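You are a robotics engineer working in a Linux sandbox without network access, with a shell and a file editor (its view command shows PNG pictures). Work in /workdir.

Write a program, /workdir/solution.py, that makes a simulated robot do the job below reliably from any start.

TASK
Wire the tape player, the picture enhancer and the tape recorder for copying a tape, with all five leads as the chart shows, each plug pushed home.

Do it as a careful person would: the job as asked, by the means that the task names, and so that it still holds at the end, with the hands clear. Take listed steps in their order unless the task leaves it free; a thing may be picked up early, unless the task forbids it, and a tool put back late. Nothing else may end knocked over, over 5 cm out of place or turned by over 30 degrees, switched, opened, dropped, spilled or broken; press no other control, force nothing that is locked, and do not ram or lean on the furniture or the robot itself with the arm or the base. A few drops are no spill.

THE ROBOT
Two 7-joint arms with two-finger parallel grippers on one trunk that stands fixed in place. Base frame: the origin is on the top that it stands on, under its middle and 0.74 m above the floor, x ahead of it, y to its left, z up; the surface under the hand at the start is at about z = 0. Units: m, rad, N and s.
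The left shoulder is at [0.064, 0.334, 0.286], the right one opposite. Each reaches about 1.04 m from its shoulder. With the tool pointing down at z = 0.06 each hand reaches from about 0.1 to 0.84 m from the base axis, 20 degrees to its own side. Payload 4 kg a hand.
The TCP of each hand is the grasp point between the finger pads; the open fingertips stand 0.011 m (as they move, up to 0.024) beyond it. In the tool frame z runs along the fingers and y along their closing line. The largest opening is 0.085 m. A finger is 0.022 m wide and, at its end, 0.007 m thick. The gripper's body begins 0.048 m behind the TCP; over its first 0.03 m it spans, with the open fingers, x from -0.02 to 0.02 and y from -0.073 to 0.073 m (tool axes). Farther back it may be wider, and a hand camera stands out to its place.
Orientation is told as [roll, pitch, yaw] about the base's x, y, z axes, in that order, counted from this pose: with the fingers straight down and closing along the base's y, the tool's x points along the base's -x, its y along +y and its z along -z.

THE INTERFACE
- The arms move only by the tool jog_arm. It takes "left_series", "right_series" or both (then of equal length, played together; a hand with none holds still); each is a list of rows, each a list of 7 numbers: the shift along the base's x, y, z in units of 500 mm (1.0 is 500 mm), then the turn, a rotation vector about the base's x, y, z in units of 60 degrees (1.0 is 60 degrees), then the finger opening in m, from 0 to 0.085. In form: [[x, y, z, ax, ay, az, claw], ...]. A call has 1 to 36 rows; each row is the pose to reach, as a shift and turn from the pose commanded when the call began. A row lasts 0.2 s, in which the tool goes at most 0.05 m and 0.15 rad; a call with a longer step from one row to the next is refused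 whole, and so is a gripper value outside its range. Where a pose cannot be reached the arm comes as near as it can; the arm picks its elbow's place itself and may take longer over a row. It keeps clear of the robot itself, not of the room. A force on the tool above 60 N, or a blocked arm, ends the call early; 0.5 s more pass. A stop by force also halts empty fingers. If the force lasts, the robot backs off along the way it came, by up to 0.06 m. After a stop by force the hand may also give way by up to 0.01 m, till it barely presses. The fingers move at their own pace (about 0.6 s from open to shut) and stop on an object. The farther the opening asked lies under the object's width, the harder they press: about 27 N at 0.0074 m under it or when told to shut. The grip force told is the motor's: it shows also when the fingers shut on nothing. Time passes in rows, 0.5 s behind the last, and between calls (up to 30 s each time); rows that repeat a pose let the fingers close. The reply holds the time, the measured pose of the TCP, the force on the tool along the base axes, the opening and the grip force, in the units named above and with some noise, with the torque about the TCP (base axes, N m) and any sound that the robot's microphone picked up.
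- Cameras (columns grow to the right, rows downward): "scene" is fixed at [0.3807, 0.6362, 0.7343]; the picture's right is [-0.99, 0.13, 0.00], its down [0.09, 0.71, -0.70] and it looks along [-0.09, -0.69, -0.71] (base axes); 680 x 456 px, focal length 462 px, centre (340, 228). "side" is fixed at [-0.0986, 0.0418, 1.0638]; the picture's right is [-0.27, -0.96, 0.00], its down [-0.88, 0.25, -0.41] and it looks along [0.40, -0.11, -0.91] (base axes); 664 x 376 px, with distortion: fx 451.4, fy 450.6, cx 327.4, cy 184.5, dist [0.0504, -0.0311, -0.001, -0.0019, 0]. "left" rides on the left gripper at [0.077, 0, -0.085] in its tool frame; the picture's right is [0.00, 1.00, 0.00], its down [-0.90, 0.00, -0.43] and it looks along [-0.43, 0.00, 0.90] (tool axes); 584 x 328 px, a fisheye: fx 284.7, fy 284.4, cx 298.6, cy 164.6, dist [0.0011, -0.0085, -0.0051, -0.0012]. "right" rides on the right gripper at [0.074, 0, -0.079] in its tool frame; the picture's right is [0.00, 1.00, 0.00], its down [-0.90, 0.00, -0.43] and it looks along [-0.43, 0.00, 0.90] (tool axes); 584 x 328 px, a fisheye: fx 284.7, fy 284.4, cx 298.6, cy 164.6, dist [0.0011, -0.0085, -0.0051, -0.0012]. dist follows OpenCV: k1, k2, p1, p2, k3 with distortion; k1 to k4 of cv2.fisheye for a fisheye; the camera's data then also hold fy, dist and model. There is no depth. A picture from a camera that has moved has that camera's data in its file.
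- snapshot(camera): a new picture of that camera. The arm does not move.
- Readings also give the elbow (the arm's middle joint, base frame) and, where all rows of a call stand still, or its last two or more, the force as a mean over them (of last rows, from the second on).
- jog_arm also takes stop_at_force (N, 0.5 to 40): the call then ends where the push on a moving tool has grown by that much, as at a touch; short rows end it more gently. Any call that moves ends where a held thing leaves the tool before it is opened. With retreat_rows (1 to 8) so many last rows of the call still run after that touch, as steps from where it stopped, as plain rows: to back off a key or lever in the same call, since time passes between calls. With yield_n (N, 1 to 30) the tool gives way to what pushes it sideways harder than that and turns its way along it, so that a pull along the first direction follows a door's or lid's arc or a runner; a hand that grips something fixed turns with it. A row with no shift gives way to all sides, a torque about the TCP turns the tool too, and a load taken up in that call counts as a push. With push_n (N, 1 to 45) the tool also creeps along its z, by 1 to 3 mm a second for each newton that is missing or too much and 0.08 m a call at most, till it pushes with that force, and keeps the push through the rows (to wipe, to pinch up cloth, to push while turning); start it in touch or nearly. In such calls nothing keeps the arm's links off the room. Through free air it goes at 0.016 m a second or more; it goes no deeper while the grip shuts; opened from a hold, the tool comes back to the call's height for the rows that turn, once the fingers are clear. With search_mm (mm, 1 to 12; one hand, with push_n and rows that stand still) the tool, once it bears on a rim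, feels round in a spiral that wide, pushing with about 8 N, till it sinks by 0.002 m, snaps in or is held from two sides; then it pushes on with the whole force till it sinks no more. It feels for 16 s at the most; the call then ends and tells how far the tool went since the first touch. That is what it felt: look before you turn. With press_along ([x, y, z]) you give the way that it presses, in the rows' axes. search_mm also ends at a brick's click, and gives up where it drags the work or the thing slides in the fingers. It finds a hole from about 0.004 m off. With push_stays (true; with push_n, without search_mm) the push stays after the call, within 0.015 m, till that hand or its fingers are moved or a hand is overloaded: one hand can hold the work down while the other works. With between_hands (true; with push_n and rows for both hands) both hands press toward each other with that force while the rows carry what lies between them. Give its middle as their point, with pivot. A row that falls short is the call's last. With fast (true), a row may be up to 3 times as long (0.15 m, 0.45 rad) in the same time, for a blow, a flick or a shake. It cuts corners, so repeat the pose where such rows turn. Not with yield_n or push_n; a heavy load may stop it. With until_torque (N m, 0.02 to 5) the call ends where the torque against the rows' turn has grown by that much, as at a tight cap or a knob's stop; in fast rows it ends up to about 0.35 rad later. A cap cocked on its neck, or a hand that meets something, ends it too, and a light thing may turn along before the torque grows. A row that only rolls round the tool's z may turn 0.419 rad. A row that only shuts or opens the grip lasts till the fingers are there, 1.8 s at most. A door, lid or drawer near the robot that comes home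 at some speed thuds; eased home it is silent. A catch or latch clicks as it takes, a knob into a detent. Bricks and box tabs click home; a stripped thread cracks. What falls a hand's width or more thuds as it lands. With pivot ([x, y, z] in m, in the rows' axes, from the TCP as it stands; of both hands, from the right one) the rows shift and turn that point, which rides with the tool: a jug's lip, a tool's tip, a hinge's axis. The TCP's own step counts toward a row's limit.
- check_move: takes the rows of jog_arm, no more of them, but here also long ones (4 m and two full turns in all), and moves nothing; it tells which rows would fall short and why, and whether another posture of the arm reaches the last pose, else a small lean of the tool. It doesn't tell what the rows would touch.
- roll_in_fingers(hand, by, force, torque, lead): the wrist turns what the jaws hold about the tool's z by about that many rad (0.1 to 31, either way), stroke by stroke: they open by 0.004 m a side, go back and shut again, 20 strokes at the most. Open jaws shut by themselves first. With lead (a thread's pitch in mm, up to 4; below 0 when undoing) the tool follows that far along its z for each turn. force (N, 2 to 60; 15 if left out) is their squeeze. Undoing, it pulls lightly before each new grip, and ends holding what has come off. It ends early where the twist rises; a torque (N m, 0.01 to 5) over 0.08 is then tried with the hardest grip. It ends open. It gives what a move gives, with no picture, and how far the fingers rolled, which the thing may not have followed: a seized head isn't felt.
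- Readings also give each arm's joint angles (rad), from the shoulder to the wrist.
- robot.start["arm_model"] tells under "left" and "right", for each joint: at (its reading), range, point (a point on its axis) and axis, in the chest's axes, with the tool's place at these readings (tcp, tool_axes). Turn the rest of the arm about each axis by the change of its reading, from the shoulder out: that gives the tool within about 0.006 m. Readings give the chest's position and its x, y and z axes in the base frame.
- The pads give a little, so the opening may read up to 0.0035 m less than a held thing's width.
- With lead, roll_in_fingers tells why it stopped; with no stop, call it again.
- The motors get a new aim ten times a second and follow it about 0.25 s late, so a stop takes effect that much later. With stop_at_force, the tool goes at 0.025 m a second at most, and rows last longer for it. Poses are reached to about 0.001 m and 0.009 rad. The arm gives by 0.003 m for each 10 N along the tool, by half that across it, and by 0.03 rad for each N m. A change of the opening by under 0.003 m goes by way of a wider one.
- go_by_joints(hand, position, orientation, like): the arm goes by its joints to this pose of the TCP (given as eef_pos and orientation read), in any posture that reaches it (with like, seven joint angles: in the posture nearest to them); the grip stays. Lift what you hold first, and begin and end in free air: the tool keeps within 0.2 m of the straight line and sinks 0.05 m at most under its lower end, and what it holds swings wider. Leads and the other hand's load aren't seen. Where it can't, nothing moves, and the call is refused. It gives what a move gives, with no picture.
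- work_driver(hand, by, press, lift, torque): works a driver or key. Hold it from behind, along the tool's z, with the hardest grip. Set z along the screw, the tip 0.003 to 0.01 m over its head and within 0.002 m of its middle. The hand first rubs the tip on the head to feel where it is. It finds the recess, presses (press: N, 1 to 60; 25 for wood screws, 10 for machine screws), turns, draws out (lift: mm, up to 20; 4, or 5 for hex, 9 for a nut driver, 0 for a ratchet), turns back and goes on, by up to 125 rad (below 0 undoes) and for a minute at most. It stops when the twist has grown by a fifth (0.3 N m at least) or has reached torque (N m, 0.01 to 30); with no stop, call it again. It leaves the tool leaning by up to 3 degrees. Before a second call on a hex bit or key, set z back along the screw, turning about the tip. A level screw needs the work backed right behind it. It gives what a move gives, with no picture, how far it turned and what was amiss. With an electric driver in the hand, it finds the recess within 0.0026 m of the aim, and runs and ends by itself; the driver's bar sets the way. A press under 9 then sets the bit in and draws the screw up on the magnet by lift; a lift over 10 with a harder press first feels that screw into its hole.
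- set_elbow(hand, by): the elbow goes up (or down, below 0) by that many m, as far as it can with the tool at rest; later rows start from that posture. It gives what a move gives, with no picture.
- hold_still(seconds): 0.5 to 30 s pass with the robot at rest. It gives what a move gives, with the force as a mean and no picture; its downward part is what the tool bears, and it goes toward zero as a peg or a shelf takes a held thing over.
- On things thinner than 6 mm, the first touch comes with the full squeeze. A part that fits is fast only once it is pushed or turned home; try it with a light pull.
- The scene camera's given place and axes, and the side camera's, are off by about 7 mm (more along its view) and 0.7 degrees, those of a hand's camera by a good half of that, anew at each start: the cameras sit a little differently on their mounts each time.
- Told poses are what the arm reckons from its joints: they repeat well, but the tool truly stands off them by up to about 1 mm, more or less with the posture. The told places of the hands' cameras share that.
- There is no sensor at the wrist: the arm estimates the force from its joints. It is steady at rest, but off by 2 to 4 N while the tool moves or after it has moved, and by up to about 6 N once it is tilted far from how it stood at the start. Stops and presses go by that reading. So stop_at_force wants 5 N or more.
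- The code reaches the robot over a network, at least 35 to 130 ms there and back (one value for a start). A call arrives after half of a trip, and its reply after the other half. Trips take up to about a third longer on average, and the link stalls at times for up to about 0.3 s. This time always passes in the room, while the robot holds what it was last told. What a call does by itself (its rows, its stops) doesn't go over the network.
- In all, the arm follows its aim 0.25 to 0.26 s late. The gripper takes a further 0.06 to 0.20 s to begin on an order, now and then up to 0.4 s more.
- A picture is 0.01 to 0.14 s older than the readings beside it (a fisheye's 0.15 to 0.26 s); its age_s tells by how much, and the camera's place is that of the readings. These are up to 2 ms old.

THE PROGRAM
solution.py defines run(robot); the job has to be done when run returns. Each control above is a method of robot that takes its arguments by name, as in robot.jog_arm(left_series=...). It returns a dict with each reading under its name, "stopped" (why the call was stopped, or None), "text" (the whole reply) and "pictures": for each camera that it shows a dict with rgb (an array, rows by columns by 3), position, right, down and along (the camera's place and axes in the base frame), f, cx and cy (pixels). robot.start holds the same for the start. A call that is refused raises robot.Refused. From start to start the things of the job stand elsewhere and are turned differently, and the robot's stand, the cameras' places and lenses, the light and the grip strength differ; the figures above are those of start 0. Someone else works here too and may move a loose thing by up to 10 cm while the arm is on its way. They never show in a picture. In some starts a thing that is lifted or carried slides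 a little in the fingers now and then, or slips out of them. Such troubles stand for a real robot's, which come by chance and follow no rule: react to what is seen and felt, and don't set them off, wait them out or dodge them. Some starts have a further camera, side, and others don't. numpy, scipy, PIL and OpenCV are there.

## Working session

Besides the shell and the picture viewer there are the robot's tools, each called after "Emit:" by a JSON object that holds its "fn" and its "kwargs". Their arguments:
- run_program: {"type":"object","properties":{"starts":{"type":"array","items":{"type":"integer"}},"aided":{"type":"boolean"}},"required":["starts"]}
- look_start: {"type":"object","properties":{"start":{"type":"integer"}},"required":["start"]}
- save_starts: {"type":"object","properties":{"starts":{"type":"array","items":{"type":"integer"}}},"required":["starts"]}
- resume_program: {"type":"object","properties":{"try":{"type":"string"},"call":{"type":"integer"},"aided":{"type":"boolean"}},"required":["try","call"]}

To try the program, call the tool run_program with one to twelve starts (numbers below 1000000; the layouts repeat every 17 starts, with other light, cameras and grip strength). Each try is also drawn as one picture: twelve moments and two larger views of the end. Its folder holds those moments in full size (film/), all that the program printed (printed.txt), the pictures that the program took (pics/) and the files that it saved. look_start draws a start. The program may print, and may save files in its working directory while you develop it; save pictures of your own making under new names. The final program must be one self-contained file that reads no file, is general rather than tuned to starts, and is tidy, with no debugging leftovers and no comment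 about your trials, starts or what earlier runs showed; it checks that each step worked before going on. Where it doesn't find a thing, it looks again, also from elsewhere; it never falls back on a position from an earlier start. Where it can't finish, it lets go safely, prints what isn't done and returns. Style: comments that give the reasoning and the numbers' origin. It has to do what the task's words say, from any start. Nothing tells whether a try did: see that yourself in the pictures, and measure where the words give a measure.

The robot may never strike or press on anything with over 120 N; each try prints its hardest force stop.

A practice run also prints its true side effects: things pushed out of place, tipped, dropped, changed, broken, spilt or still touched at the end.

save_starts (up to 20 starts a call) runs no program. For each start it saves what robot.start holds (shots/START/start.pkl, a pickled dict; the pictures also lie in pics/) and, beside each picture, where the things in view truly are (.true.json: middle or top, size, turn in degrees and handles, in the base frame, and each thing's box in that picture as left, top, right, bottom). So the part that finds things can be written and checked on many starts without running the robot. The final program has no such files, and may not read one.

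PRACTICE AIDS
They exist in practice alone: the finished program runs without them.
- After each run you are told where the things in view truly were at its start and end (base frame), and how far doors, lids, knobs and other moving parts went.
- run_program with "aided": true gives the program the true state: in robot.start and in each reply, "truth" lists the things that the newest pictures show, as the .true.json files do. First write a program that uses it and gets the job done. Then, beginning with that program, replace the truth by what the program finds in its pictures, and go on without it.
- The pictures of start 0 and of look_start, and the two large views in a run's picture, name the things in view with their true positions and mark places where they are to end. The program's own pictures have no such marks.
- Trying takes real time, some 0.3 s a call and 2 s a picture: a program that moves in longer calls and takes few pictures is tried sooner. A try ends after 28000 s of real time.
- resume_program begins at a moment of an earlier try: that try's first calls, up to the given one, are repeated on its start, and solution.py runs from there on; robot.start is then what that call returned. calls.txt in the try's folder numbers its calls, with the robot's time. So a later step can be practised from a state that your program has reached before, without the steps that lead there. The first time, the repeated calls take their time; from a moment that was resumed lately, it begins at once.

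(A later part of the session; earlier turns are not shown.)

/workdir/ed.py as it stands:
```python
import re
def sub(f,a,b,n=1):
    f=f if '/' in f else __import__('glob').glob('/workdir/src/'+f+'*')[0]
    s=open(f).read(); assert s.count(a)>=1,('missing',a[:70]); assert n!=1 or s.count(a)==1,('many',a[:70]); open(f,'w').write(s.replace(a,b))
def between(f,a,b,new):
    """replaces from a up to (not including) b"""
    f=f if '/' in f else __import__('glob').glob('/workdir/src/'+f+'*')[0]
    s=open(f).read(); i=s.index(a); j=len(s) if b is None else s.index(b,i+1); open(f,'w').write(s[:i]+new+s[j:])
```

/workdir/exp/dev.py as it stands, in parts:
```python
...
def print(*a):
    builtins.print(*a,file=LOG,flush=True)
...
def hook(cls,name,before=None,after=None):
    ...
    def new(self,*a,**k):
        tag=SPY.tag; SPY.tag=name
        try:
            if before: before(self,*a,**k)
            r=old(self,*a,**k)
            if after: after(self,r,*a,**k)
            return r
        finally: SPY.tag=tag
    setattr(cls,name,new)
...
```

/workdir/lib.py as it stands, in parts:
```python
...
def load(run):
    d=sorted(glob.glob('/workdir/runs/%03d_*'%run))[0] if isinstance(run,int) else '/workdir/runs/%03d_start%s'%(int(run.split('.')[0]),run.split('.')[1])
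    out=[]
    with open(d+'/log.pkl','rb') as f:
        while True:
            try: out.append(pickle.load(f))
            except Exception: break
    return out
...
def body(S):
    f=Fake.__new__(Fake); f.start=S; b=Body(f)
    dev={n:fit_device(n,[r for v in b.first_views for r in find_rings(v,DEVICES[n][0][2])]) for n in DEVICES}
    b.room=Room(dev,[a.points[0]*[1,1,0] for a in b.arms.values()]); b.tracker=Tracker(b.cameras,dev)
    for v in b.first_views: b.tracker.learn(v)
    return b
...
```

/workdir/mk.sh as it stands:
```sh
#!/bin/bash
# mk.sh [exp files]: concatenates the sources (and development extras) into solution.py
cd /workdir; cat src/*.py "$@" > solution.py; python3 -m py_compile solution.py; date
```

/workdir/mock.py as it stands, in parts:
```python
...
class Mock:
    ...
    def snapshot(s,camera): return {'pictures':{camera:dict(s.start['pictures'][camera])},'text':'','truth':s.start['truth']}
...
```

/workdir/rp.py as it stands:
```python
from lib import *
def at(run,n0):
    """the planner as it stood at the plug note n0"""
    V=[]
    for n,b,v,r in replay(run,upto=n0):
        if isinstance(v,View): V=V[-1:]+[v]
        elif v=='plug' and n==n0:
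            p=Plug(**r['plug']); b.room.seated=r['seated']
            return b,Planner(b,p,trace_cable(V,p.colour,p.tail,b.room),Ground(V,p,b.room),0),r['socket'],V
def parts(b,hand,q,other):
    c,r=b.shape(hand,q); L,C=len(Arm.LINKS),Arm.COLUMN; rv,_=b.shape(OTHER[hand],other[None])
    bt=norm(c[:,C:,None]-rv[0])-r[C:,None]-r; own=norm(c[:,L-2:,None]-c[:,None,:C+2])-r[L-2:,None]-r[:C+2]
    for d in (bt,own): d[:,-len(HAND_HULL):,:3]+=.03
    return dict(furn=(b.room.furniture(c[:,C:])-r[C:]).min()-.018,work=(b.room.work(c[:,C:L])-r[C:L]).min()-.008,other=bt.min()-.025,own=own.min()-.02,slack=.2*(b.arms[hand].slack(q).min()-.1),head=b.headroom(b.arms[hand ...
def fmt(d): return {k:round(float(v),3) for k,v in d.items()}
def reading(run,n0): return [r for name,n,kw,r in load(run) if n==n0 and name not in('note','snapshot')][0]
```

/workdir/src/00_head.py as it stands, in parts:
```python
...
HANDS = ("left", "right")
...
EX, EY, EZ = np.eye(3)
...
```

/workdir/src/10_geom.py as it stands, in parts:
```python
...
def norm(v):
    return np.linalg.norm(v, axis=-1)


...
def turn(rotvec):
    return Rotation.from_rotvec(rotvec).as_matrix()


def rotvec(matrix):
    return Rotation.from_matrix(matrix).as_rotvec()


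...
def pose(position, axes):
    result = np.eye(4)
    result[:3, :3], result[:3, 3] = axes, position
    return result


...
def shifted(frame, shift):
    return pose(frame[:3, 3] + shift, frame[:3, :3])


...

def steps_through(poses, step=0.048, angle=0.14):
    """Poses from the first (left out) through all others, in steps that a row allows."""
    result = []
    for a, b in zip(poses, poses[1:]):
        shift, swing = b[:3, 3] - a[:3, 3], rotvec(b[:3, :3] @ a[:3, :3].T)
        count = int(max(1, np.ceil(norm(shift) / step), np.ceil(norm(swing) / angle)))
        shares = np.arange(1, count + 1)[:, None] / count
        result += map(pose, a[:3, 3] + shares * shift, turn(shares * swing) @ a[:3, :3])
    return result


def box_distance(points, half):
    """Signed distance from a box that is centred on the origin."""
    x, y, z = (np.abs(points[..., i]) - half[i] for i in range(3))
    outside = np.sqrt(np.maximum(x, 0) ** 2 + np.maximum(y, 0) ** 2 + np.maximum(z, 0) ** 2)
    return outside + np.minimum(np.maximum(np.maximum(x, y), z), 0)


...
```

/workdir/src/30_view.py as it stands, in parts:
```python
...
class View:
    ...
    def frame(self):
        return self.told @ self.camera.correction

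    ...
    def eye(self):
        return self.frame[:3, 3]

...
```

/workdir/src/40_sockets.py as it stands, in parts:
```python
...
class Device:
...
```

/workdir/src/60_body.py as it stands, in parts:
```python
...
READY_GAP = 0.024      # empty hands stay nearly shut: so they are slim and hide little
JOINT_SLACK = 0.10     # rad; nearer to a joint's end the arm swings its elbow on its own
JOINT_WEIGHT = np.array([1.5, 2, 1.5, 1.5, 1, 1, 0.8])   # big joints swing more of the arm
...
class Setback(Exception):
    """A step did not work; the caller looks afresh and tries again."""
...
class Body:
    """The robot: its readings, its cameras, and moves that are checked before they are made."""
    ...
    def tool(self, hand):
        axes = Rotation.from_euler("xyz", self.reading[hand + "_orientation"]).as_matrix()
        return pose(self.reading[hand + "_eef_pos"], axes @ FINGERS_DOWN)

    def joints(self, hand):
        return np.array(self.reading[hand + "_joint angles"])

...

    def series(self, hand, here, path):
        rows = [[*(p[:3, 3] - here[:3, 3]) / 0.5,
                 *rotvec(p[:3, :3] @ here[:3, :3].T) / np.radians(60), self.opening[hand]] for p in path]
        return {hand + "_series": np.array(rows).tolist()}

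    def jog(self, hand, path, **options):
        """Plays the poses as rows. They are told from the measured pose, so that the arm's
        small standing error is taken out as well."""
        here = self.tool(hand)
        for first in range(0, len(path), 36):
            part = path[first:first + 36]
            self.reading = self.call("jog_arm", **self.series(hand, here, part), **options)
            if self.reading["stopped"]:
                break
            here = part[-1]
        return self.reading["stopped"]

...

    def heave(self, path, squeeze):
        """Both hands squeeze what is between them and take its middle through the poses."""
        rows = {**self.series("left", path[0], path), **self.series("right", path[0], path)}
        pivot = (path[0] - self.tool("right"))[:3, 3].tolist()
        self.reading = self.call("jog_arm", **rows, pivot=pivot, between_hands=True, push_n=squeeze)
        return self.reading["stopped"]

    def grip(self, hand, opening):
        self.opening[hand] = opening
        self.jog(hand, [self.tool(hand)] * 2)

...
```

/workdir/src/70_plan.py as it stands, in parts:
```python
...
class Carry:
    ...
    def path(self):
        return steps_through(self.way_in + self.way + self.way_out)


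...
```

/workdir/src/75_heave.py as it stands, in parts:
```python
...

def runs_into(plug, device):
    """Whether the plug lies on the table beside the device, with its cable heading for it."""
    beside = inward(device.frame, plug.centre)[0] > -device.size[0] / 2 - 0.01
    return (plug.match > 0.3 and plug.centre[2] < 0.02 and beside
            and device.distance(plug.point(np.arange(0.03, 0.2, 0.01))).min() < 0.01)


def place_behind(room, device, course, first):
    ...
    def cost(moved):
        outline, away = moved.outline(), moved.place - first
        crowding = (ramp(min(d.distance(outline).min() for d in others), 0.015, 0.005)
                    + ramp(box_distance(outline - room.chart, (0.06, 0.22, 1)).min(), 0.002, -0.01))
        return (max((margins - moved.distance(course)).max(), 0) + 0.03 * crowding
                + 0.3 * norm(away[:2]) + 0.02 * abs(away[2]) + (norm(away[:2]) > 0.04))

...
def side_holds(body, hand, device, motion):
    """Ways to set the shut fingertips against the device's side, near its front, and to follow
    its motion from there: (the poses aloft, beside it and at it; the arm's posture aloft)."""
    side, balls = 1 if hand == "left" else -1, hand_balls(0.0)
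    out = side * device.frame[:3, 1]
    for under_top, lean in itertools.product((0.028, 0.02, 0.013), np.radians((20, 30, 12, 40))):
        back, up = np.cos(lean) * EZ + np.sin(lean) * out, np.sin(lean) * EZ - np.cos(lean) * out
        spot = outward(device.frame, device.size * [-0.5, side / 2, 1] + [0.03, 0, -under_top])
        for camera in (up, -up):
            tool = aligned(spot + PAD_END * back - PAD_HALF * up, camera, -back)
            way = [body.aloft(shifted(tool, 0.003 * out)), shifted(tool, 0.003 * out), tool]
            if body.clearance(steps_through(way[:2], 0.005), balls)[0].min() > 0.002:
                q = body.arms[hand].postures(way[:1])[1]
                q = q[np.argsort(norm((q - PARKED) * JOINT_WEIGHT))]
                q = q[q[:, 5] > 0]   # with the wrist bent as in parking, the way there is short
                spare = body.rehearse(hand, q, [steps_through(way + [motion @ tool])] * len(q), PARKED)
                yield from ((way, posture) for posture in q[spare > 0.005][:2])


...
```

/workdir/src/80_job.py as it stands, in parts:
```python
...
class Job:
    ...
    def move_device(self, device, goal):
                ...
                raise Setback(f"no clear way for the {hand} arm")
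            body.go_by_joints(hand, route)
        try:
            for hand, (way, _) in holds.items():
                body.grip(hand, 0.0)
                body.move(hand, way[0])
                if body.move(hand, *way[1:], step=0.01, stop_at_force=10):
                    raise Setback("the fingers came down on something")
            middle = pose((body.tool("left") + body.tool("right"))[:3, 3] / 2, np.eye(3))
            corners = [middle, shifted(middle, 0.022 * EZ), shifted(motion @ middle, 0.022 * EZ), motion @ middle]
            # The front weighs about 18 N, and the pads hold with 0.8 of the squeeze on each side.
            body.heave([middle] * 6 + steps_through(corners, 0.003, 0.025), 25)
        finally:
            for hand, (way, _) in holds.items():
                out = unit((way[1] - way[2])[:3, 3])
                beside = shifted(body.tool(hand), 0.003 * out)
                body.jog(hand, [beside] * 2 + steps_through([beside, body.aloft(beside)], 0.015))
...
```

View /workdir/tmp/a.png

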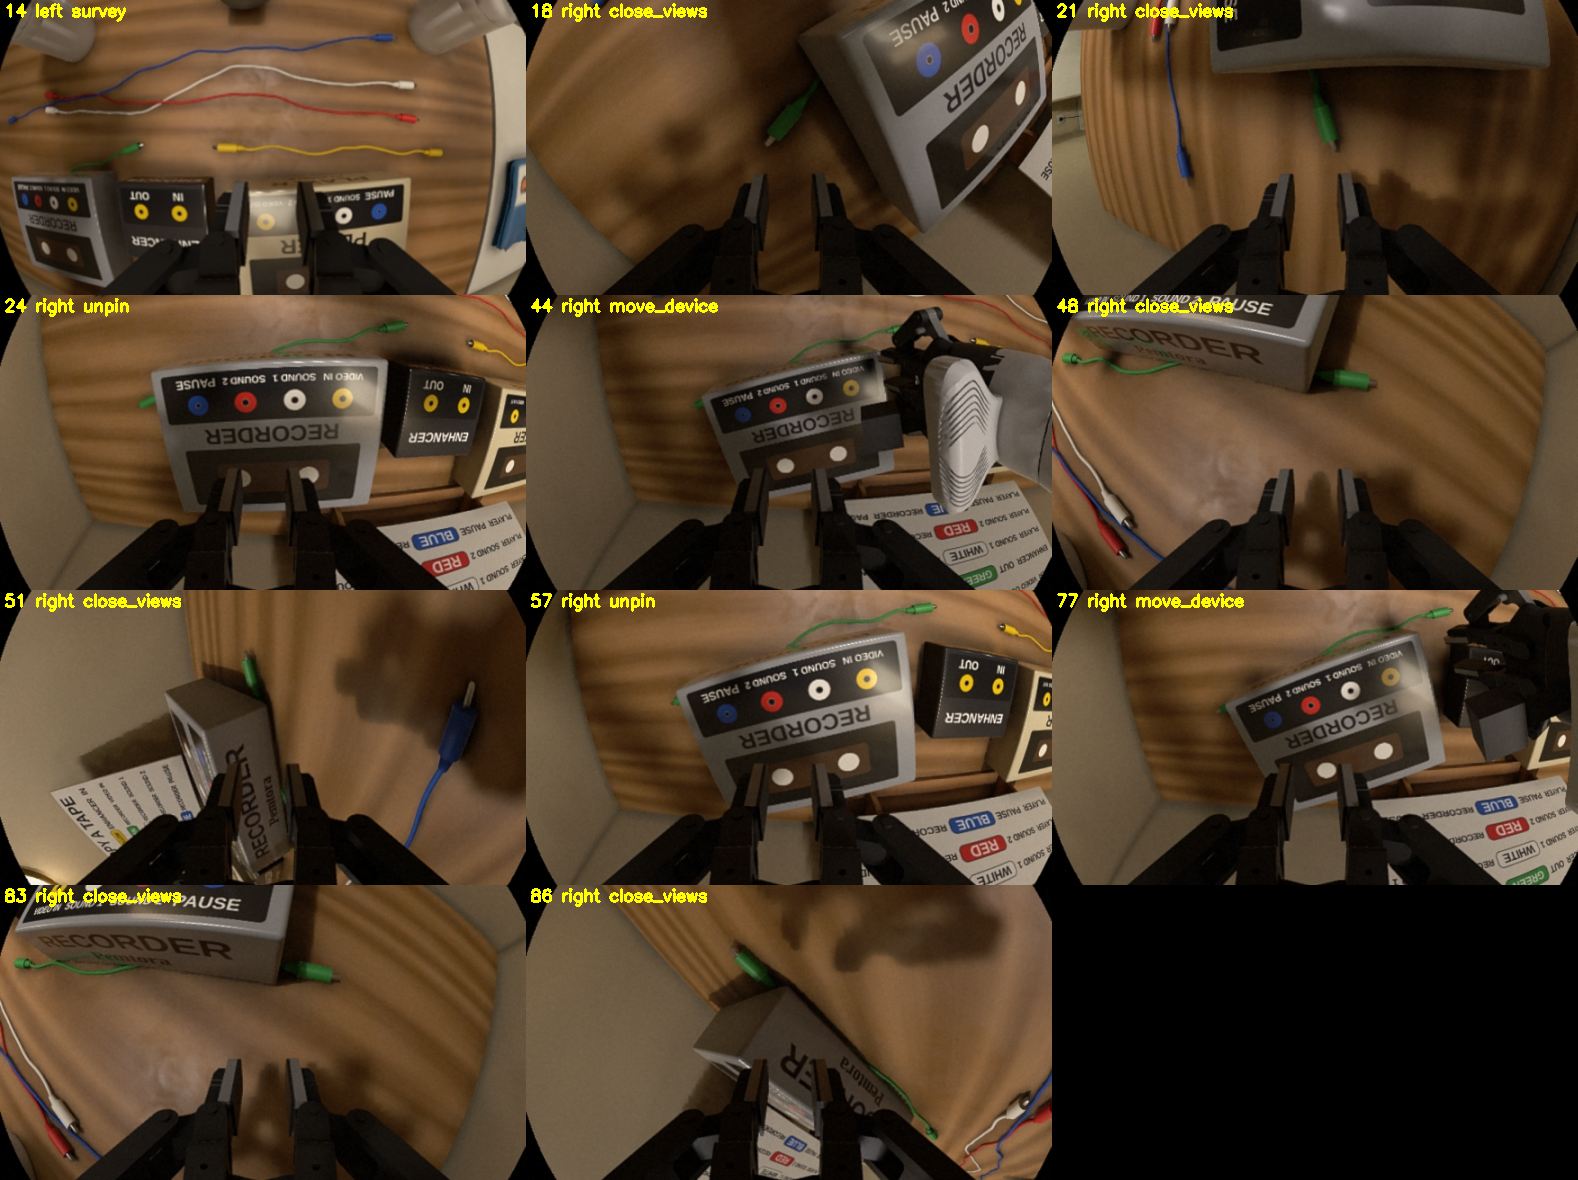

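```bash
cd /workdir && sed -n 34,39p runs/019_start0/calls.txt | cut -c1-200; cat > /tmp/q.py <<'E'
from rp import *
for run,n in (('19.0',37),('19.0',70),('19.17',38),('19.34',40),('19.16',35),('19.33',35),('19.3',35)):
  for name,m,kw,r in load(run):
    if name=='jog_arm' and kw.get('between_hands') and abs(m-n)<8:
        print(run,m,len(kw['left_series']),[ (r[h+'_eef_pos'],r[h+'_wrist_force']) for h in HANDS], r['time']-t); print('    before',[(last[h+'_eef_pos']) for h in HANDS])
    if name=='jog_arm': last=r; t=r['time']
E
python3 -c "
import sys; sys.path.insert(0,'/workdir'); exec(open('/tmp/q.py').read())"
cat > exp/e8.py <<'E'

np.set_printoptions(precision=3,suppress=True,linewidth=170)
SQ=25
def run(robot):
    b=Body.__new__(Body); b.robot=robot; b.reading=robot.start; b.opening={h:0.0 for h in HANDS}; b.snaps=b.pops=0
    def rep(tag):
        T=robot.snapshot(camera='scene')['truth']+robot.snapshot(camera='side')['truth']+robot.snapshot(camera='right')['truth']
        D=[t for t in T if t['name']=='tape recorder'][:1]; P={tuple(t['centre']) for t in T if t['name']=='green plug'}
        print(tag,b.reading['stopped'],[(np.round(b.reading[h+'_eef_pos'],3),b.reading[h+'_wrist_force']) for h in HANDS],[(t['centre'],t['yaw'],t['tilt'],t['foot_top_z']) for t in D],P)
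    motion=Device('recorder',0.4292,-0.3409,0.3317).frame@np.linalg.inv(Device('recorder',0.4132,-0.3409,0.0525).frame)
    def mid(): return pose((b.tool("left") + b.tool("right"))[:3, 3] / 2, np.eye(3))
    rep('start')
    m=mid(); b.heave([m]*6+steps_through([m,shifted(m,0.022*EZ)],0.003,0.025),SQ); rep('up')
    m=mid(); P=steps_through([m,motion@m],0.003,0.025); half=P[len(P)//2]@np.linalg.inv(m)
    b.heave(P[:len(P)//2+1],SQ); rep('half')
    m=mid(); b.heave(steps_through([m,motion@np.linalg.inv(half)@m],0.003,0.025),SQ); rep('there')
    m=mid(); b.heave(steps_through([m,shifted(m,-0.022*EZ)],0.003,0.025),SQ); rep('down')
E
./mk.sh exp/e8.py
```

```text
34 95.3 s jog_arm
35 96.2 s jog_arm
36 100.8 s jog_arm
37 108.1 s jog_arm
38 110.1 s jog_arm
39 111.4 s jog_arm
19.0 37 34 [([0.3264, -0.2343, 0.0707], [-2.1, 24.6, 13.2]), ([0.4195, -0.5011, 0.077], [3.4, -30.1, 18.3])] 7.299999999999997
    before [[0.3413, -0.2023, 0.0674], [0.3564, -0.4874, 0.0656]]
19.0 70 31 [([0.3182, -0.2419, 0.0601], [-1.7, -0.7, 0.8]), ([0.4387, -0.4998, 0.0765], [0.9, -1.6, -0.9])] 7.300000000000011
    before [[0.3316, -0.2188, 0.0648], [0.4049, -0.4972, 0.0661]]
19.17 37 34 [([0.3267, -0.232, 0.0719], [-1.9, 25.3, 16.1]), ([0.4185, -0.5008, 0.0757], [0.8, -26.3, 12.4])] 7.400000000000006
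    before [[0.3415, -0.2023, 0.0682], [0.3545, -0.4873, 0.0657]]
19.34 40 34 [([0.3261, -0.2278, 0.0707], [-3.5, 28.8, 12.0]), ([0.4194, -0.4958, 0.0744], [3.0, -24.5, 12.6])] 7.400000000000006
    before [[0.3422, -0.2007, 0.0679], [0.3558, -0.486, 0.0661]]
19.16 33 31 [([0.493, 0.3751, 0.0728], [-3.4, 24.1, 10.8]), ([0.4539, 0.0908, 0.0667], [-9.1, -23.9, 9.7])] 6.799999999999997
    before [[0.4447, 0.3657, 0.0653], [0.4513, 0.0779, 0.065]]
19.33 33 31 [([0.4854, 0.3614, 0.0703], [-8.1, 27.6, 7.7]), ([0.4585, 0.0761, 0.0656], [-9.6, -27.9, 12.2])] 6.799999999999997
    before [[0.445, 0.3653, 0.0654], [0.4532, 0.076, 0.0657]]
19.3 42 25 [([0.422, -0.2217, 0.0668], [-6.0, 31.1, 14.0]), ([0.478, -0.5017, 0.0752], [0.6, -25.1, 14.0])] 5.599999999999994
    before [[0.4238, -0.2145, 0.0654], [0.4634, -0.4996, 0.0658]]
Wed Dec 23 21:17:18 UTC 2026
```

Emit:
{"fn": "resume_program", "kwargs": {"try": "019_start0", "call": 36, "aided": true}}

```text
start 0: the program ran to its end; ended at 111 s after 19 calls; force stops 0; side effects: dub recorder is still touched; picture: runs/020_start0/film.png
truly, at the start (base frame, m): yellow lead middle [0.275, 0.15, 0.002]; yellow plug middle [0.28, 0.322, 0.007], turned 2.0 degrees; yellow plug middle [0.271, -0.022, 0.007], turned 3.0 degrees; green lead middle [0.323, -0.346, 0.002]; green plug middle [0.272, -0.182, 0.007], turned -168.0 degrees; green plug middle [0.374, -0.51, 0.007], turned 22.0 degrees; white lead middle [0.183, -0.064, 0.002]; white plug middle [0.169, 0.261, 0.006], turned -179.0 degrees; white plug middle [0.196, -0.389, 0.006], turned -7.0 degrees; red lead middle [0.197, -0.066, 0.003]; red plug middle [0.224, 0.264, 0.007], turned 58.0 degrees; red plug middle [0.165, -0.395, 0.007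], turned -7.0 degrees; blue lead middle [0.15, -0.168, 0.003]; blue plug middle [0.09, 0.23, 0.006], turned 8.0 degrees; blue plug middle [0.204, -0.567, 0.006], turned -173.0 degrees; wiring chart middle [0.578, -0.094, 0.186], turned -88.0 degrees
truly, at the end (base frame, m): yellow lead middle [0.275, 0.15, 0.002]; yellow plug middle [0.28, 0.322, 0.007], turned 2.0 degrees; yellow plug middle [0.271, -0.022, 0.007], turned 3.0 degrees; green lead middle [0.33, -0.352, 0.002]; green plug middle [0.274, -0.189, 0.007], turned -164.0 degrees; green plug middle [0.383, -0.515, 0.007], turned 10.0 degrees; white lead middle [0.183, -0.064, 0.002]; white plug middle [0.169, 0.261, 0.006], turned -179.0 degrees; white plug middle [0.196, -0.389, 0.006], turned -7.0 degrees; red lead middle [0.197, -0.066, 0.003]; red plug middle [0.224, 0.264, 0.007], turned 58.0 degrees; red plug middle [0.165, -0.395, 0.007], turned -7.0 degrees; blue lead middle [0.15, -0.168, 0.003]; blue plug middle [0.09, 0.23, 0.006], turned 8.0 degrees; blue plug middle [0.204, -0.567, 0.006], turned -173.0 degrees; picture enhancer middle [0.376, -0.113, 0.03], turned -89.0 degrees
start None [(array([ 0.341, -0.202,  0.068]), [-0.3, 3.3, 1.2]), (array([ 0.356, -0.487,  0.065]), [0.4, -1.2, 0.6])] [] {(0.272, -0.182, 0.007), (0.374, -0.51, 0.007)}
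up None [(array([ 0.343, -0.204,  0.073]), [-1.4, 23.3, -11.4]), (array([ 0.358, -0.485,  0.084]), [3.0, -23.0, -14.7])] [] {(0.272, -0.182, 0.007), (0.373, -0.51, 0.007)}
half None [(array([ 0.338, -0.218,  0.076]), [1.2, 18.9, -10.3]), (array([ 0.385, -0.496,  0.083]), [-4.4, -30.1, -10.5])] [] {(0.272, -0.182, 0.007), (0.373, -0.51, 0.007)}
there None [(array([ 0.336, -0.228,  0.077]), [-2.2, 20.7, -8.1]), (array([ 0.407, -0.501,  0.083]), [-1.6, -30.3, -9.1])] [] {(0.274, -0.189, 0.007), (0.383, -0.515, 0.007)}
down None [(array([ 0.335, -0.228,  0.074]), [-3.8, 25.4, 15.1]), (array([ 0.408, -0.501,  0.079]), [1.2, -30.4, 17.9])] [] {(0.274, -0.189, 0.007), (0.383, -0.515, 0.007)}
```

```bash
cd /workdir && sed -i 's/SQ=25/SQ=38/; s/0\.022\*EZ/0.042*EZ/g' exp/e8.py && ./mk.sh exp/e8.py
```

```text
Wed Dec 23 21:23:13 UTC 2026
```

Emit:
{"fn": "resume_program", "kwargs": {"try": "019_start0", "call": 36, "aided": true}}

```text
start 0: the program ran to its end; ended at 112 s after 19 calls; force stops 0; side effects: dub recorder is still touched; picture: runs/021_start0/film.png
truly, at the start (base frame, m): yellow lead middle [0.275, 0.15, 0.002]; yellow plug middle [0.28, 0.322, 0.007], turned 2.0 degrees; yellow plug middle [0.271, -0.022, 0.007], turned 3.0 degrees; green lead middle [0.323, -0.346, 0.002]; green plug middle [0.272, -0.182, 0.007], turned -168.0 degrees; green plug middle [0.374, -0.51, 0.007], turned 22.0 degrees; white lead middle [0.183, -0.064, 0.002]; white plug middle [0.169, 0.261, 0.006], turned -179.0 degrees; white plug middle [0.196, -0.389, 0.006], turned -7.0 degrees; red lead middle [0.197, -0.066, 0.003]; red plug middle [0.224, 0.264, 0.007], turned 58.0 degrees; red plug middle [0.165, -0.395, 0.007], turned -7.0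 degrees; blue lead middle [0.15, -0.168, 0.003]; blue plug middle [0.09, 0.23, 0.006], turned 8.0 degrees; blue plug middle [0.204, -0.567, 0.006], turned -173.0 degrees; wiring chart middle [0.578, -0.094, 0.186], turned -88.0 degrees
truly, at the end (base frame, m): yellow lead middle [0.275, 0.15, 0.002]; yellow plug middle [0.28, 0.322, 0.007], turned 2.0 degrees; yellow plug middle [0.271, -0.022, 0.007], turned 3.0 degrees; green lead middle [0.356, -0.373, 0.002]; green plug middle [0.282, -0.218, 0.007], turned 22.0 degrees; white lead middle [0.183, -0.064, 0.002]; white plug middle [0.169, 0.261, 0.006], turned -179.0 degrees; white plug middle [0.196, -0.389, 0.006], turned -7.0 degrees; red lead middle [0.197, -0.066, 0.003]; red plug middle [0.224, 0.264, 0.007], turned 58.0 degrees; red plug middle [0.165, -0.395, 0.007], turned -7.0 degrees; blue lead middle [0.15, -0.168, 0.003]; blue plug middle [0.09, 0.23, 0.006], turned 8.0 degrees; blue plug middle [0.204, -0.567, 0.006], turned -173.0 degrees; picture enhancer middle [0.376, -0.113, 0.03], turned -89.0 degrees; tape recorder middle [0.438, -0.347, 0.039], turned -73.0 degrees
start None [(array([ 0.341, -0.202,  0.068]), [-0.3, 3.3, 1.2]), (array([ 0.356, -0.487,  0.065]), [0.4, -1.2, 0.6])] [] {(0.272, -0.182, 0.007), (0.374, -0.51, 0.007)}
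up stopped in row 16 (right hand): the arm was blocked (hand on something outside); the commanded pose is now the measured one [(array([ 0.342, -0.214,  0.073]), [-1.2, 1.0, -0.3]), (array([ 0.374, -0.491,  0.078]), [0.2, 0.1, 2.3])] [] {(0.385, -0.518, 0.007), (0.274, -0.193, 0.007)}
half None [(array([ 0.34 , -0.227,  0.072]), [1.2, 28.9, 8.2]), (array([ 0.399, -0.496,  0.08 ]), [-9.0, -40.7, -0.8])] [] {(0.279, -0.207, 0.007), (0.399, -0.527, 0.007)}
there None [(array([ 0.339, -0.236,  0.071]), [-2.6, 27.8, 7.5]), (array([ 0.423, -0.497,  0.08 ]), [-5.2, -40.5, -1.3])] [] {(0.282, -0.218, 0.007), (0.425, -0.529, 0.007), (0.426, -0.528, 0.007)}
down stopped in row 12 (left hand): the arm was blocked; the commanded pose is now the measured one [(array([ 0.334, -0.237,  0.061]), [-0.1, 2.0, 2.5]), (array([ 0.435, -0.492,  0.061]), [0.3, -0.6, 0.8])] [([0.438, -0.347, 0.039], -73.0, 1, [0.0, 0.078])] {(0.282, -0.218, 0.007), (0.429, -0.527, 0.007)}
```

View /workdir/runs/021_start0/film.png

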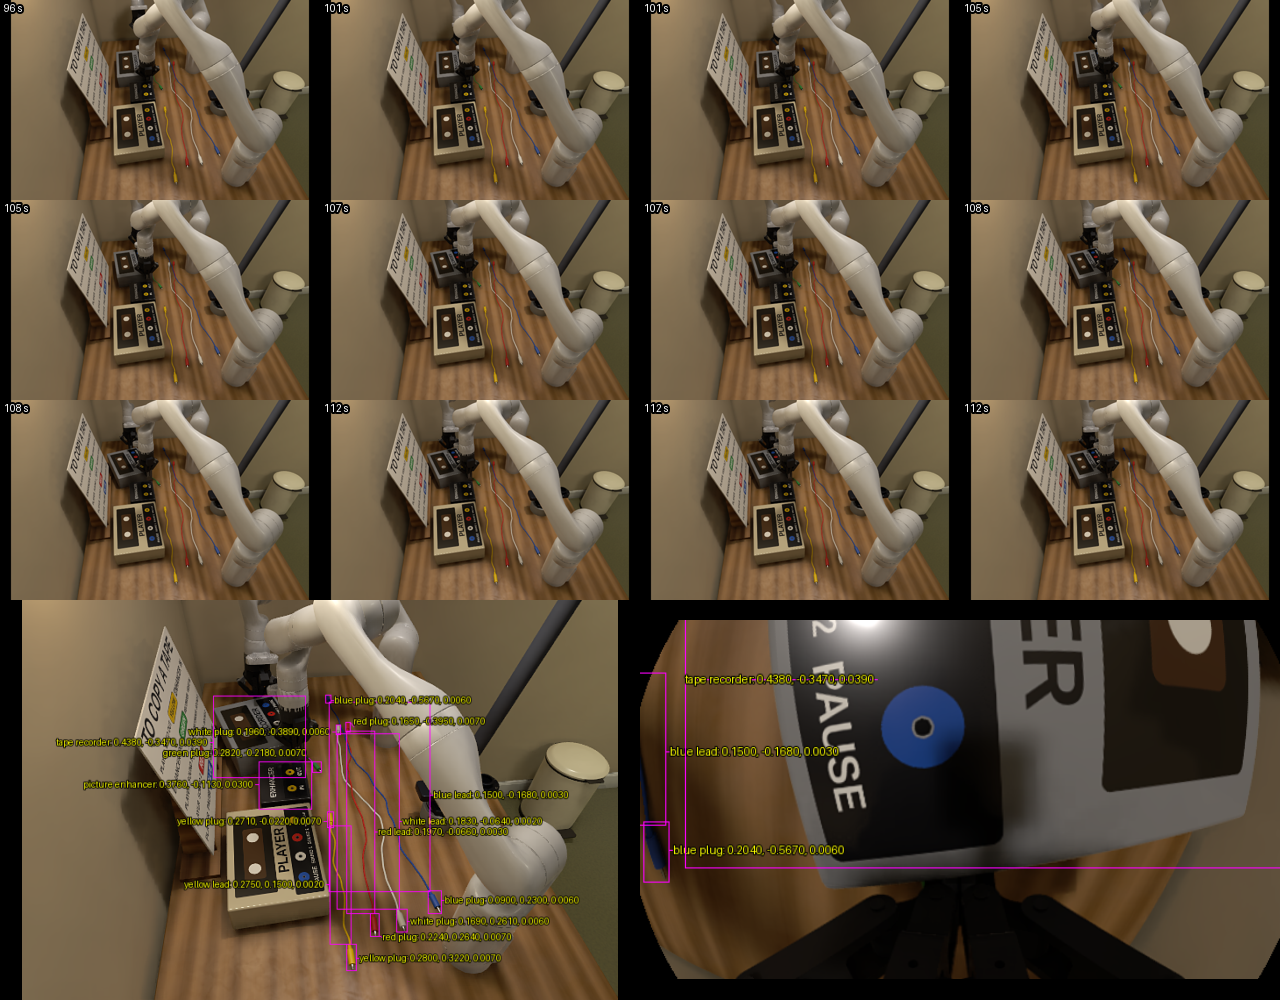

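```bash
cd /workdir && cat runs/021_start0/calls.txt | head -30; cat exp/e8.py | head -20; ls runs/021_start0/pics runs/021_start0/film
```

```text
1 1.4 s jog_arm
2 2.9 s jog_arm
3 4.6 s jog_arm
4 5.4 s jog_arm
5 5.4 s snapshot
6 8.2 s go_by_joints
7 8.9 s jog_arm
8 8.9 s snapshot
9 12.4 s jog_arm
10 13.9 s jog_arm
11 13.9 s snapshot
12 16.7 s jog_arm
13 18.2 s jog_arm
14 18.2 s snapshot
15 23.5 s jog_arm
16 26.2 s jog_arm
17 27.0 s jog_arm
18 27.0 s snapshot
19 41.4 s go_by_joints
20 42.1 s jog_arm
21 42.2 s snapshot
22 57.3 s go_by_joints
23 58.1 s jog_arm
24 58.1 s snapshot
25 61.1 s go_by_joints
26 66.3 s go_by_joints
27 70.6 s go_by_joints
28 73.3 s go_by_joints
29 81.9 s go_by_joints
30 88.0 s go_by_joints

np.set_printoptions(precision=3,suppress=True,linewidth=170)
SQ=38
def run(robot):
    b=Body.__new__(Body); b.robot=robot; b.reading=robot.start; b.opening={h:0.0 for h in HANDS}; b.snaps=b.pops=0
    def rep(tag):
        T=robot.snapshot(camera='scene')['truth']+robot.snapshot(camera='side')['truth']+robot.snapshot(camera='right')['truth']
        D=[t for t in T if t['name']=='tape recorder'][:1]; P={tuple(t['centre']) for t in T if t['name']=='green plug'}
        print(tag,b.reading['stopped'],[(np.round(b.reading[h+'_eef_pos'],3),b.reading[h+'_wrist_force']) for h in HANDS],[(t['centre'],t['yaw'],t['tilt'],t['foot_top_z']) for t in D],P)
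    motion=Device('recorder',0.4292,-0.3409,0.3317).frame@np.linalg.inv(Device('recorder',0.4132,-0.3409,0.0525).frame)
    def mid(): return pose((b.tool("left") + b.tool("right"))[:3, 3] / 2, np.eye(3))
    rep('start')
    m=mid(); b.heave([m]*6+steps_through([m,shifted(m,0.042*EZ)],0.003,0.025),SQ); rep('up')
    m=mid(); P=steps_through([m,motion@m],0.003,0.025); half=P[len(P)//2]@np.linalg.inv(m)
    b.heave(P[:len(P)//2+1],SQ); rep('half')
    m=mid(); b.heave(steps_through([m,motion@np.linalg.inv(half)@m],0.003,0.025),SQ); rep('there')
    m=mid(); b.heave(steps_through([m,shifted(m,-0.042*EZ)],0.003,0.025),SQ); rep('down')
runs/021_start0/film:
00_96s.png
01_101s.png
02_101s.png
03_105s.png
04_105s.png
05_107s.png
06_107s.png
07_108s.png
08_108s.png
09_112s.png
10_112s.png
11_112s.png

runs/021_start0/pics:
050_scene.json
050_scene.png
051_side.json
051_side.png
052_right.json
052_right.png
054_scene.json
054_scene.png
055_side.json
055_side.png
056_right.json
056_right.png
058_scene.json
058_scene.png
059_side.json
059_side.png
060_right.json
060_right.png
062_scene.json
062_scene.png
063_side.json
063_side.png
064_right.json
064_right.png
066_scene.json
066_scene.png
067_side.json
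067_side.png
068_right.json
068_right.png
```

```bash
cd /workdir && cat > exp/e8.py <<'E'

np.set_printoptions(precision=1,suppress=True,linewidth=170)
SQ=25
def run(robot):
    b=Body.__new__(Body); b.robot=robot; b.reading=robot.start; b.opening={h:0.0 for h in HANDS}; b.snaps=b.pops=0
    T0={h:b.tool(h) for h in HANDS}; q0={h:b.joints(h) for h in HANDS}
    def rep(tag):
        print(tag,str(b.reading['stopped'])[:40],*[f"| d{1000*(b.tool(h)-T0[h])[:3,3]} r{np.degrees(rotvec(b.tool(h)[:3,:3]@T0[h][:3,:3].T))} F{np.array(b.reading[h+'_wrist_force'])}" for h in HANDS])
    def mid(): return pose((b.tool("left") + b.tool("right"))[:3, 3] / 2, np.eye(3))
    for s in (10,18,25,25):
        m=mid(); b.heave([m]*6,s); rep('sq%d'%s)
    for k in range(4):
        m=mid(); b.heave([m]+steps_through([m,shifted(m,0.01*EZ)],0.003,0.025),SQ); rep('up')
    for c in ('left','right','side'): robot.snapshot(camera=c)
    for k in range(2):
        m=mid(); b.heave([m]*6,SQ); rep('still')
E
./mk.sh exp/e8.py
```

```text
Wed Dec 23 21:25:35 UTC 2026
```

Emit:
{"fn": "resume_program", "kwargs": {"try": "019_start0", "call": 36}}

```text
start 0: the program ran to its end; ended at 118 s after 13 calls; force stops 0; side effects: dub recorder is still touched; picture: runs/022_start0/film.png
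truly, at the start (base frame, m): yellow lead middle [0.275, 0.15, 0.002]; yellow plug middle [0.28, 0.322, 0.007], turned 2.0 degrees; yellow plug middle [0.271, -0.022, 0.007], turned 3.0 degrees; green lead middle [0.323, -0.346, 0.002]; green plug middle [0.272, -0.182, 0.007], turned -168.0 degrees; green plug middle [0.374, -0.51, 0.007], turned 22.0 degrees; white lead middle [0.183, -0.064, 0.002]; white plug middle [0.169, 0.261, 0.006], turned -179.0 degrees; white plug middle [0.196, -0.389, 0.006], turned -7.0 degrees; red lead middle [0.197, -0.066, 0.003]; red plug middle [0.224, 0.264, 0.007], turned 58.0 degrees; red plug middle [0.165, -0.395, 0.007], turned -7.0 degrees; blue lead middle [0.15, -0.168, 0.003]; blue plug middle [0.09, 0.23, 0.006], turned 8.0 degrees; blue plug middle [0.204, -0.567, 0.006], turned -173.0 degrees; wiring chart middle [0.578, -0.094, 0.186], turned -88.0 degrees
truly, at the end (base frame, m): yellow lead middle [0.275, 0.15, 0.002]; yellow plug middle [0.28, 0.322, 0.007], turned 2.0 degrees; yellow plug middle [0.271, -0.022, 0.007], turned 3.0 degrees; green lead middle [0.323, -0.346, 0.002]; green plug middle [0.271, -0.182, 0.007], turned 20.0 degrees; green plug middle [0.373, -0.51, 0.007], turned -165.0 degrees; white lead middle [0.183, -0.064, 0.002]; white plug middle [0.169, 0.261, 0.006], turned -179.0 degrees; white plug middle [0.196, -0.389, 0.006], turned -7.0 degrees; red lead middle [0.197, -0.066, 0.003]; red plug middle [0.224, 0.264, 0.007], turned 58.0 degrees; red plug middle [0.165, -0.395, 0.007], turned -7.0 degrees; blue lead middle [0.15, -0.168, 0.003]; blue plug middle [0.09, 0.23, 0.006], turned 8.0 degrees; blue plug middle [0.204, -0.567, 0.006], turned -173.0 degrees; picture enhancer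 middle [0.376, -0.113, 0.03], turned -89.0 degrees
sq10 None | d[-0.1 -0.5 -0.2] r[0.7 0.2 0.1] F[-2.6 11.8  6.1] | d[-1.   1.3  0.1] r[-0.5 -0.1 -0.1] F[ 0.4 -8.4 -0.2]
sq18 None | d[-0.2 -0.7 -0.5] r[1.4 0.2 0.1] F[-5.2 21.5  9.6] | d[-1.   1.5  0.4] r[-1.2 -0.2 -0.3] F[  0.  -16.   -0.5]
sq25 None | d[ 0.  -1.  -0.3] r[ 2.   0.6 -0.3] F[-4.3 26.2 11.7] | d[-0.6  1.8  1.1] r[-1.8 -0.3 -0.6] F[ -1.4 -22.6   0. ]
sq25 None | d[ 0.  -1.  -0.4] r[ 2.   0.6 -0.3] F[-4.4 26.4 11.6] | d[-0.6  1.8  1.1] r[-1.8 -0.4 -0.6] F[ -1.4 -22.7   0.1]
up None | d[ 0.5 -1.2  0.3] r[ 2.6  0.8 -0.1] F[-3.  24.3 -2.2] | d[-0.3  2.1  6.4] r[-2.3 -0.4 -0.6] F[  0.9 -23.4  -7.8]
up None | d[ 1.6 -1.3  4.7] r[ 3.2  1.  -0. ] F[ -1.7  22.5 -10.7] | d[ 1.2  2.1 15.8] r[-2.6 -0.6 -0.7] F[  1.8 -23.6  -8.8]
up None | d[ 4.1 -1.3 11.7] r[3.5 0.8 0.2] F[  1.7  22.7 -13.5] | d[ 3.7  2.5 25.7] r[-2.9 -1.  -0.8] F[  4.8 -23.   -7.7]
up None | d[ 4.4 -2.3 18.7] r[3.7 0.9 0.3] F[  1.9  24.8 -14.6] | d[ 5.   1.9 34.9] r[-3.4 -1.4 -1. ] F[  4.9 -22.5  -7.4]
still None | d[ 3.8 -2.3 20.1] r[4.  0.8 0.2] F[  1.8  24.6 -14. ] | d[ 5.1  2.  35. ] r[-3.7 -1.4 -1. ] F[  3.  -24.3  -6.3]
still None | d[ 3.6 -2.5 21. ] r[4.  0.9 0.2] F[  1.6  25.4 -13.4] | d[ 5.1  2.  35.1] r[-3.7 -1.3 -1. ] F[  1.9 -25.   -5.5]
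```

```bash
cd /workdir && cat > /tmp/e.py <<'E'
from ed import *
between('60','    def series(self','    def jog(self','''    def rows(self, hand, here, path):
        return [[*map(float, (p[:3, 3] - here[:3, 3]) / 0.5),
                 *map(float, rotvec(p[:3, :3] @ here[:3, :3].T) / np.radians(60)),
                 float(self.opening[hand])] for p in path]

''')
sub('60','self.call("jog_arm", **self.series(hand, here, part), **options)','self.call("jog_arm", **{hand + "_series": self.rows(hand, here, part)}, **options)')
between('60','    def heave(self','    def grip(self','''    def load(self):
        """The weight that both hands bear together."""
        return -sum(self.reading[hand + "_wrist_force"][2] for hand in HANDS)

    def heave(self, goals, least_load=-np.inf):
        """Both hands squeeze what is between them and go to their goals, or until they bear
        less than `least_load`. Loaded so, the arms give by up to 0.015 m; hence they go in
        short calls, each told from the measured poses."""
        for _ in range(10):
            far = max(norm((goals[hand] - self.tool(hand))[:3, 3]) for hand in HANDS)
            shares = np.linspace(0.2, 1, 5) * 0.012 / max(far, 0.012)
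            series = {hand + "_series": self.rows(hand, self.tool(hand), blend(self.tool(hand), goals[hand], shares))
                      for hand in HANDS}
            self.reading = self.call("jog_arm", **series, between_hands=True, push_n=SQUEEZE)
            if far < 0.008 or self.load() < least_load or self.reading["stopped"]:
                return

''')
sub('60','JOINT_SLACK =','SQUEEZE = 26           # N; the pads hold 0.8 of it each, and a device\'s front weighs 18 N\nJOINT_SLACK =')
between('10','def steps_through','def box_distance','''def blend(a, b, shares):
    """The poses at these shares of the way from one pose to another."""
    shift, swing = b[:3, 3] - a[:3, 3], rotvec(b[:3, :3] @ a[:3, :3].T)
    shares = np.asarray(shares)[:, None]
    return list(map(pose, a[:3, 3] + shares * shift, turn(shares * swing) @ a[:3, :3]))


def steps_through(poses, step=0.048, angle=0.14):
    """Poses from the first (left out) through all others, in steps that a row allows."""
    result = []
    for a, b in zip(poses, poses[1:]):
        swing = np.arccos(np.clip((np.sum(a[:3, :3] * b[:3, :3]) - 1) / 2, -1, 1))
        count = int(max(1, np.ceil(norm(b[:3, 3] - a[:3, 3]) / step), np.ceil(swing / angle)))
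        result += blend(a, b, np.arange(1, count + 1) / count)
    return result


''')
between('80','            middle = pose((body.tool("left")','        finally:','''            body.heave({hand: body.tool(hand) for hand in HANDS})
            raised = {hand: shifted(body.tool(hand), RAISE * EZ) for hand in HANDS}
            body.heave(raised)
            if body.load() < 8:
                raise Setback(f"the {device.name} did not come up")
            body.heave({hand: motion @ raised[hand] for hand in HANDS}, least_load=8)
            body.heave({hand: shifted(body.tool(hand), -RAISE * EZ) for hand in HANDS}, least_load=0)
''')
sub('75','def runs_into','RAISE = 0.03   # m; as it is turned, the device slides down between the pads by up to half of this\n\n\ndef runs_into')
sub('75','(0.028, 0.02, 0.013)','(0.036, 0.028, 0.02, 0.013)')
sub('75','(norm(away[:2]) > 0.04))','(norm(away[:2]) > 0.04 or abs(away[2]) > 0.38))')
E
python3 -c "
import sys; sys.path.insert(0,'/workdir'); exec(open('/tmp/e.py').read())"
cat > exp/e8.py <<'E'

np.set_printoptions(precision=1,suppress=True,linewidth=170)
def run(robot):
    b=Body.__new__(Body); b.robot=robot; b.reading=robot.start; b.opening={h:0.0 for h in HANDS}; b.snaps=b.pops=0; body=b
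    T0={h:b.tool(h) for h in HANDS}; old=b.call
    def call(*a,**k):
        b.reading=old(*a,**k)
        print(str(b.reading['stopped'])[:40],*[f"| d{1000*(b.tool(h)-T0[h])[:3,3]} r{np.degrees(rotvec(b.tool(h)[:3,:3]@T0[h][:3,:3].T))} F{np.array(b.reading[h+'_wrist_force'])}" for h in HANDS]); return b.reading
    b.call=call
    motion=Device('recorder',0.4292,-0.3409,0.3317).frame@np.linalg.inv(Device('recorder',0.4132,-0.3409,0.0525).frame)
    body.heave({hand: body.tool(hand) for hand in HANDS})
    raised = {hand: shifted(body.tool(hand), RAISE * EZ) for hand in HANDS}
    body.heave(raised); print('move')
    body.heave({hand: motion @ raised[hand] for hand in HANDS}, least_load=8); print('down')
    body.heave({hand: shifted(body.tool(hand), -RAISE * EZ) for hand in HANDS}, least_load=0)
E
./mk.sh exp/e8.py
```

```text
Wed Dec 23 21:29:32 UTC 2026
```

Emit:
{"fn": "resume_program", "kwargs": {"try": "019_start0", "call": 36}}

```text
start 0: the program ran to its end; ended at 112 s after 7 calls; force stops 0; side effects: dub recorder is still touched; picture: runs/023_start0/film.png
truly, at the start (base frame, m): yellow lead middle [0.275, 0.15, 0.002]; yellow plug middle [0.28, 0.322, 0.007], turned 2.0 degrees; yellow plug middle [0.271, -0.022, 0.007], turned 3.0 degrees; green lead middle [0.323, -0.346, 0.002]; green plug middle [0.272, -0.182, 0.007], turned -168.0 degrees; green plug middle [0.374, -0.51, 0.007], turned 22.0 degrees; white lead middle [0.183, -0.064, 0.002]; white plug middle [0.169, 0.261, 0.006], turned -179.0 degrees; white plug middle [0.196, -0.389, 0.006], turned -7.0 degrees; red lead middle [0.197, -0.066, 0.003]; red plug middle [0.224, 0.264, 0.007], turned 58.0 degrees; red plug middle [0.165, -0.395, 0.007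], turned -7.0 degrees; blue lead middle [0.15, -0.168, 0.003]; blue plug middle [0.09, 0.23, 0.006], turned 8.0 degrees; blue plug middle [0.204, -0.567, 0.006], turned -173.0 degrees; wiring chart middle [0.578, -0.094, 0.186], turned -88.0 degrees
truly, at the end (base frame, m): yellow lead middle [0.275, 0.15, 0.002]; yellow plug middle [0.28, 0.322, 0.007], turned 2.0 degrees; yellow plug middle [0.271, -0.022, 0.007], turned 3.0 degrees; green lead middle [0.326, -0.35, 0.002]; green plug middle [0.273, -0.186, 0.007], turned -167.0 degrees; green plug middle [0.379, -0.513, 0.007], turned 13.0 degrees; white lead middle [0.183, -0.064, 0.002]; white plug middle [0.169, 0.261, 0.006], turned -179.0 degrees; white plug middle [0.196, -0.389, 0.006], turned -7.0 degrees; red lead middle [0.197, -0.066, 0.003]; red plug middle [0.224, 0.264, 0.007], turned 58.0 degrees; red plug middle [0.165, -0.395, 0.007], turned -7.0 degrees; blue lead middle [0.15, -0.168, 0.003]; blue plug middle [0.09, 0.23, 0.006], turned 8.0 degrees; blue plug middle [0.204, -0.567, 0.006], turned -173.0 degrees; picture enhancer middle [0.376, -0.113, 0.03], turned -89.0 degrees
None | d[ 0.  -1.2 -0.3] r[2.  0.4 0.1] F[-6.5 25.5 10.7] | d[-1.1  1.7  0.6] r[-1.8 -0.2 -0.5] F[ -2.3 -23.7  -0.4]
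None | d[ 0.4 -1.5  0.7] r[ 2.7  0.7 -0.2] F[-4.5 23.3 -2.6] | d[0.3 1.7 7.9] r[-2.4 -0.4 -0.6] F[ -0.7 -24.6  -9.1]
None | d[ 2.3 -1.4  7.2] r[3.2 0.6 0.4] F[  0.4  23.7 -12.4] | d[ 3.   2.  17.8] r[-2.8 -1.  -0.6] F[  3.4 -22.5 -13.5]
None | d[ 2.2 -2.  12.2] r[3.1 0.6 0.3] F[  2.9  25.4 -13.8] | d[ 3.7  1.6 22.8] r[-3.1 -1.1 -0.7] F[  4.2 -23.2  -7.5]
stopped in row 5 (left hand): the arm wa | d[-0.9 -3.2 20.4] r[ 3.4  1.1 -0. ] F[-1.   0.   0.5] | d[ 3.5  0.1 27.2] r[-3.3 -1.3 -1. ] F[ 1.2 -0.1  0.6]
move
None | d[-2.3 -8.2 21.1] r[5.2 1.1 3.6] F[-3.4 26.6  5.8] | d[11.6 -2.  27.4] r[-4.8 -0.9  1.9] F[ -8.1 -25.4   0.5]
down
None | d[-2.3 -8.  17.9] r[4.8 1.3 3.9] F[-3.1 27.1 17.5] | d[15.1 -1.6 22.8] r[-4.5 -1.2  1.9] F[ -4.3 -24.7  13.9]
```

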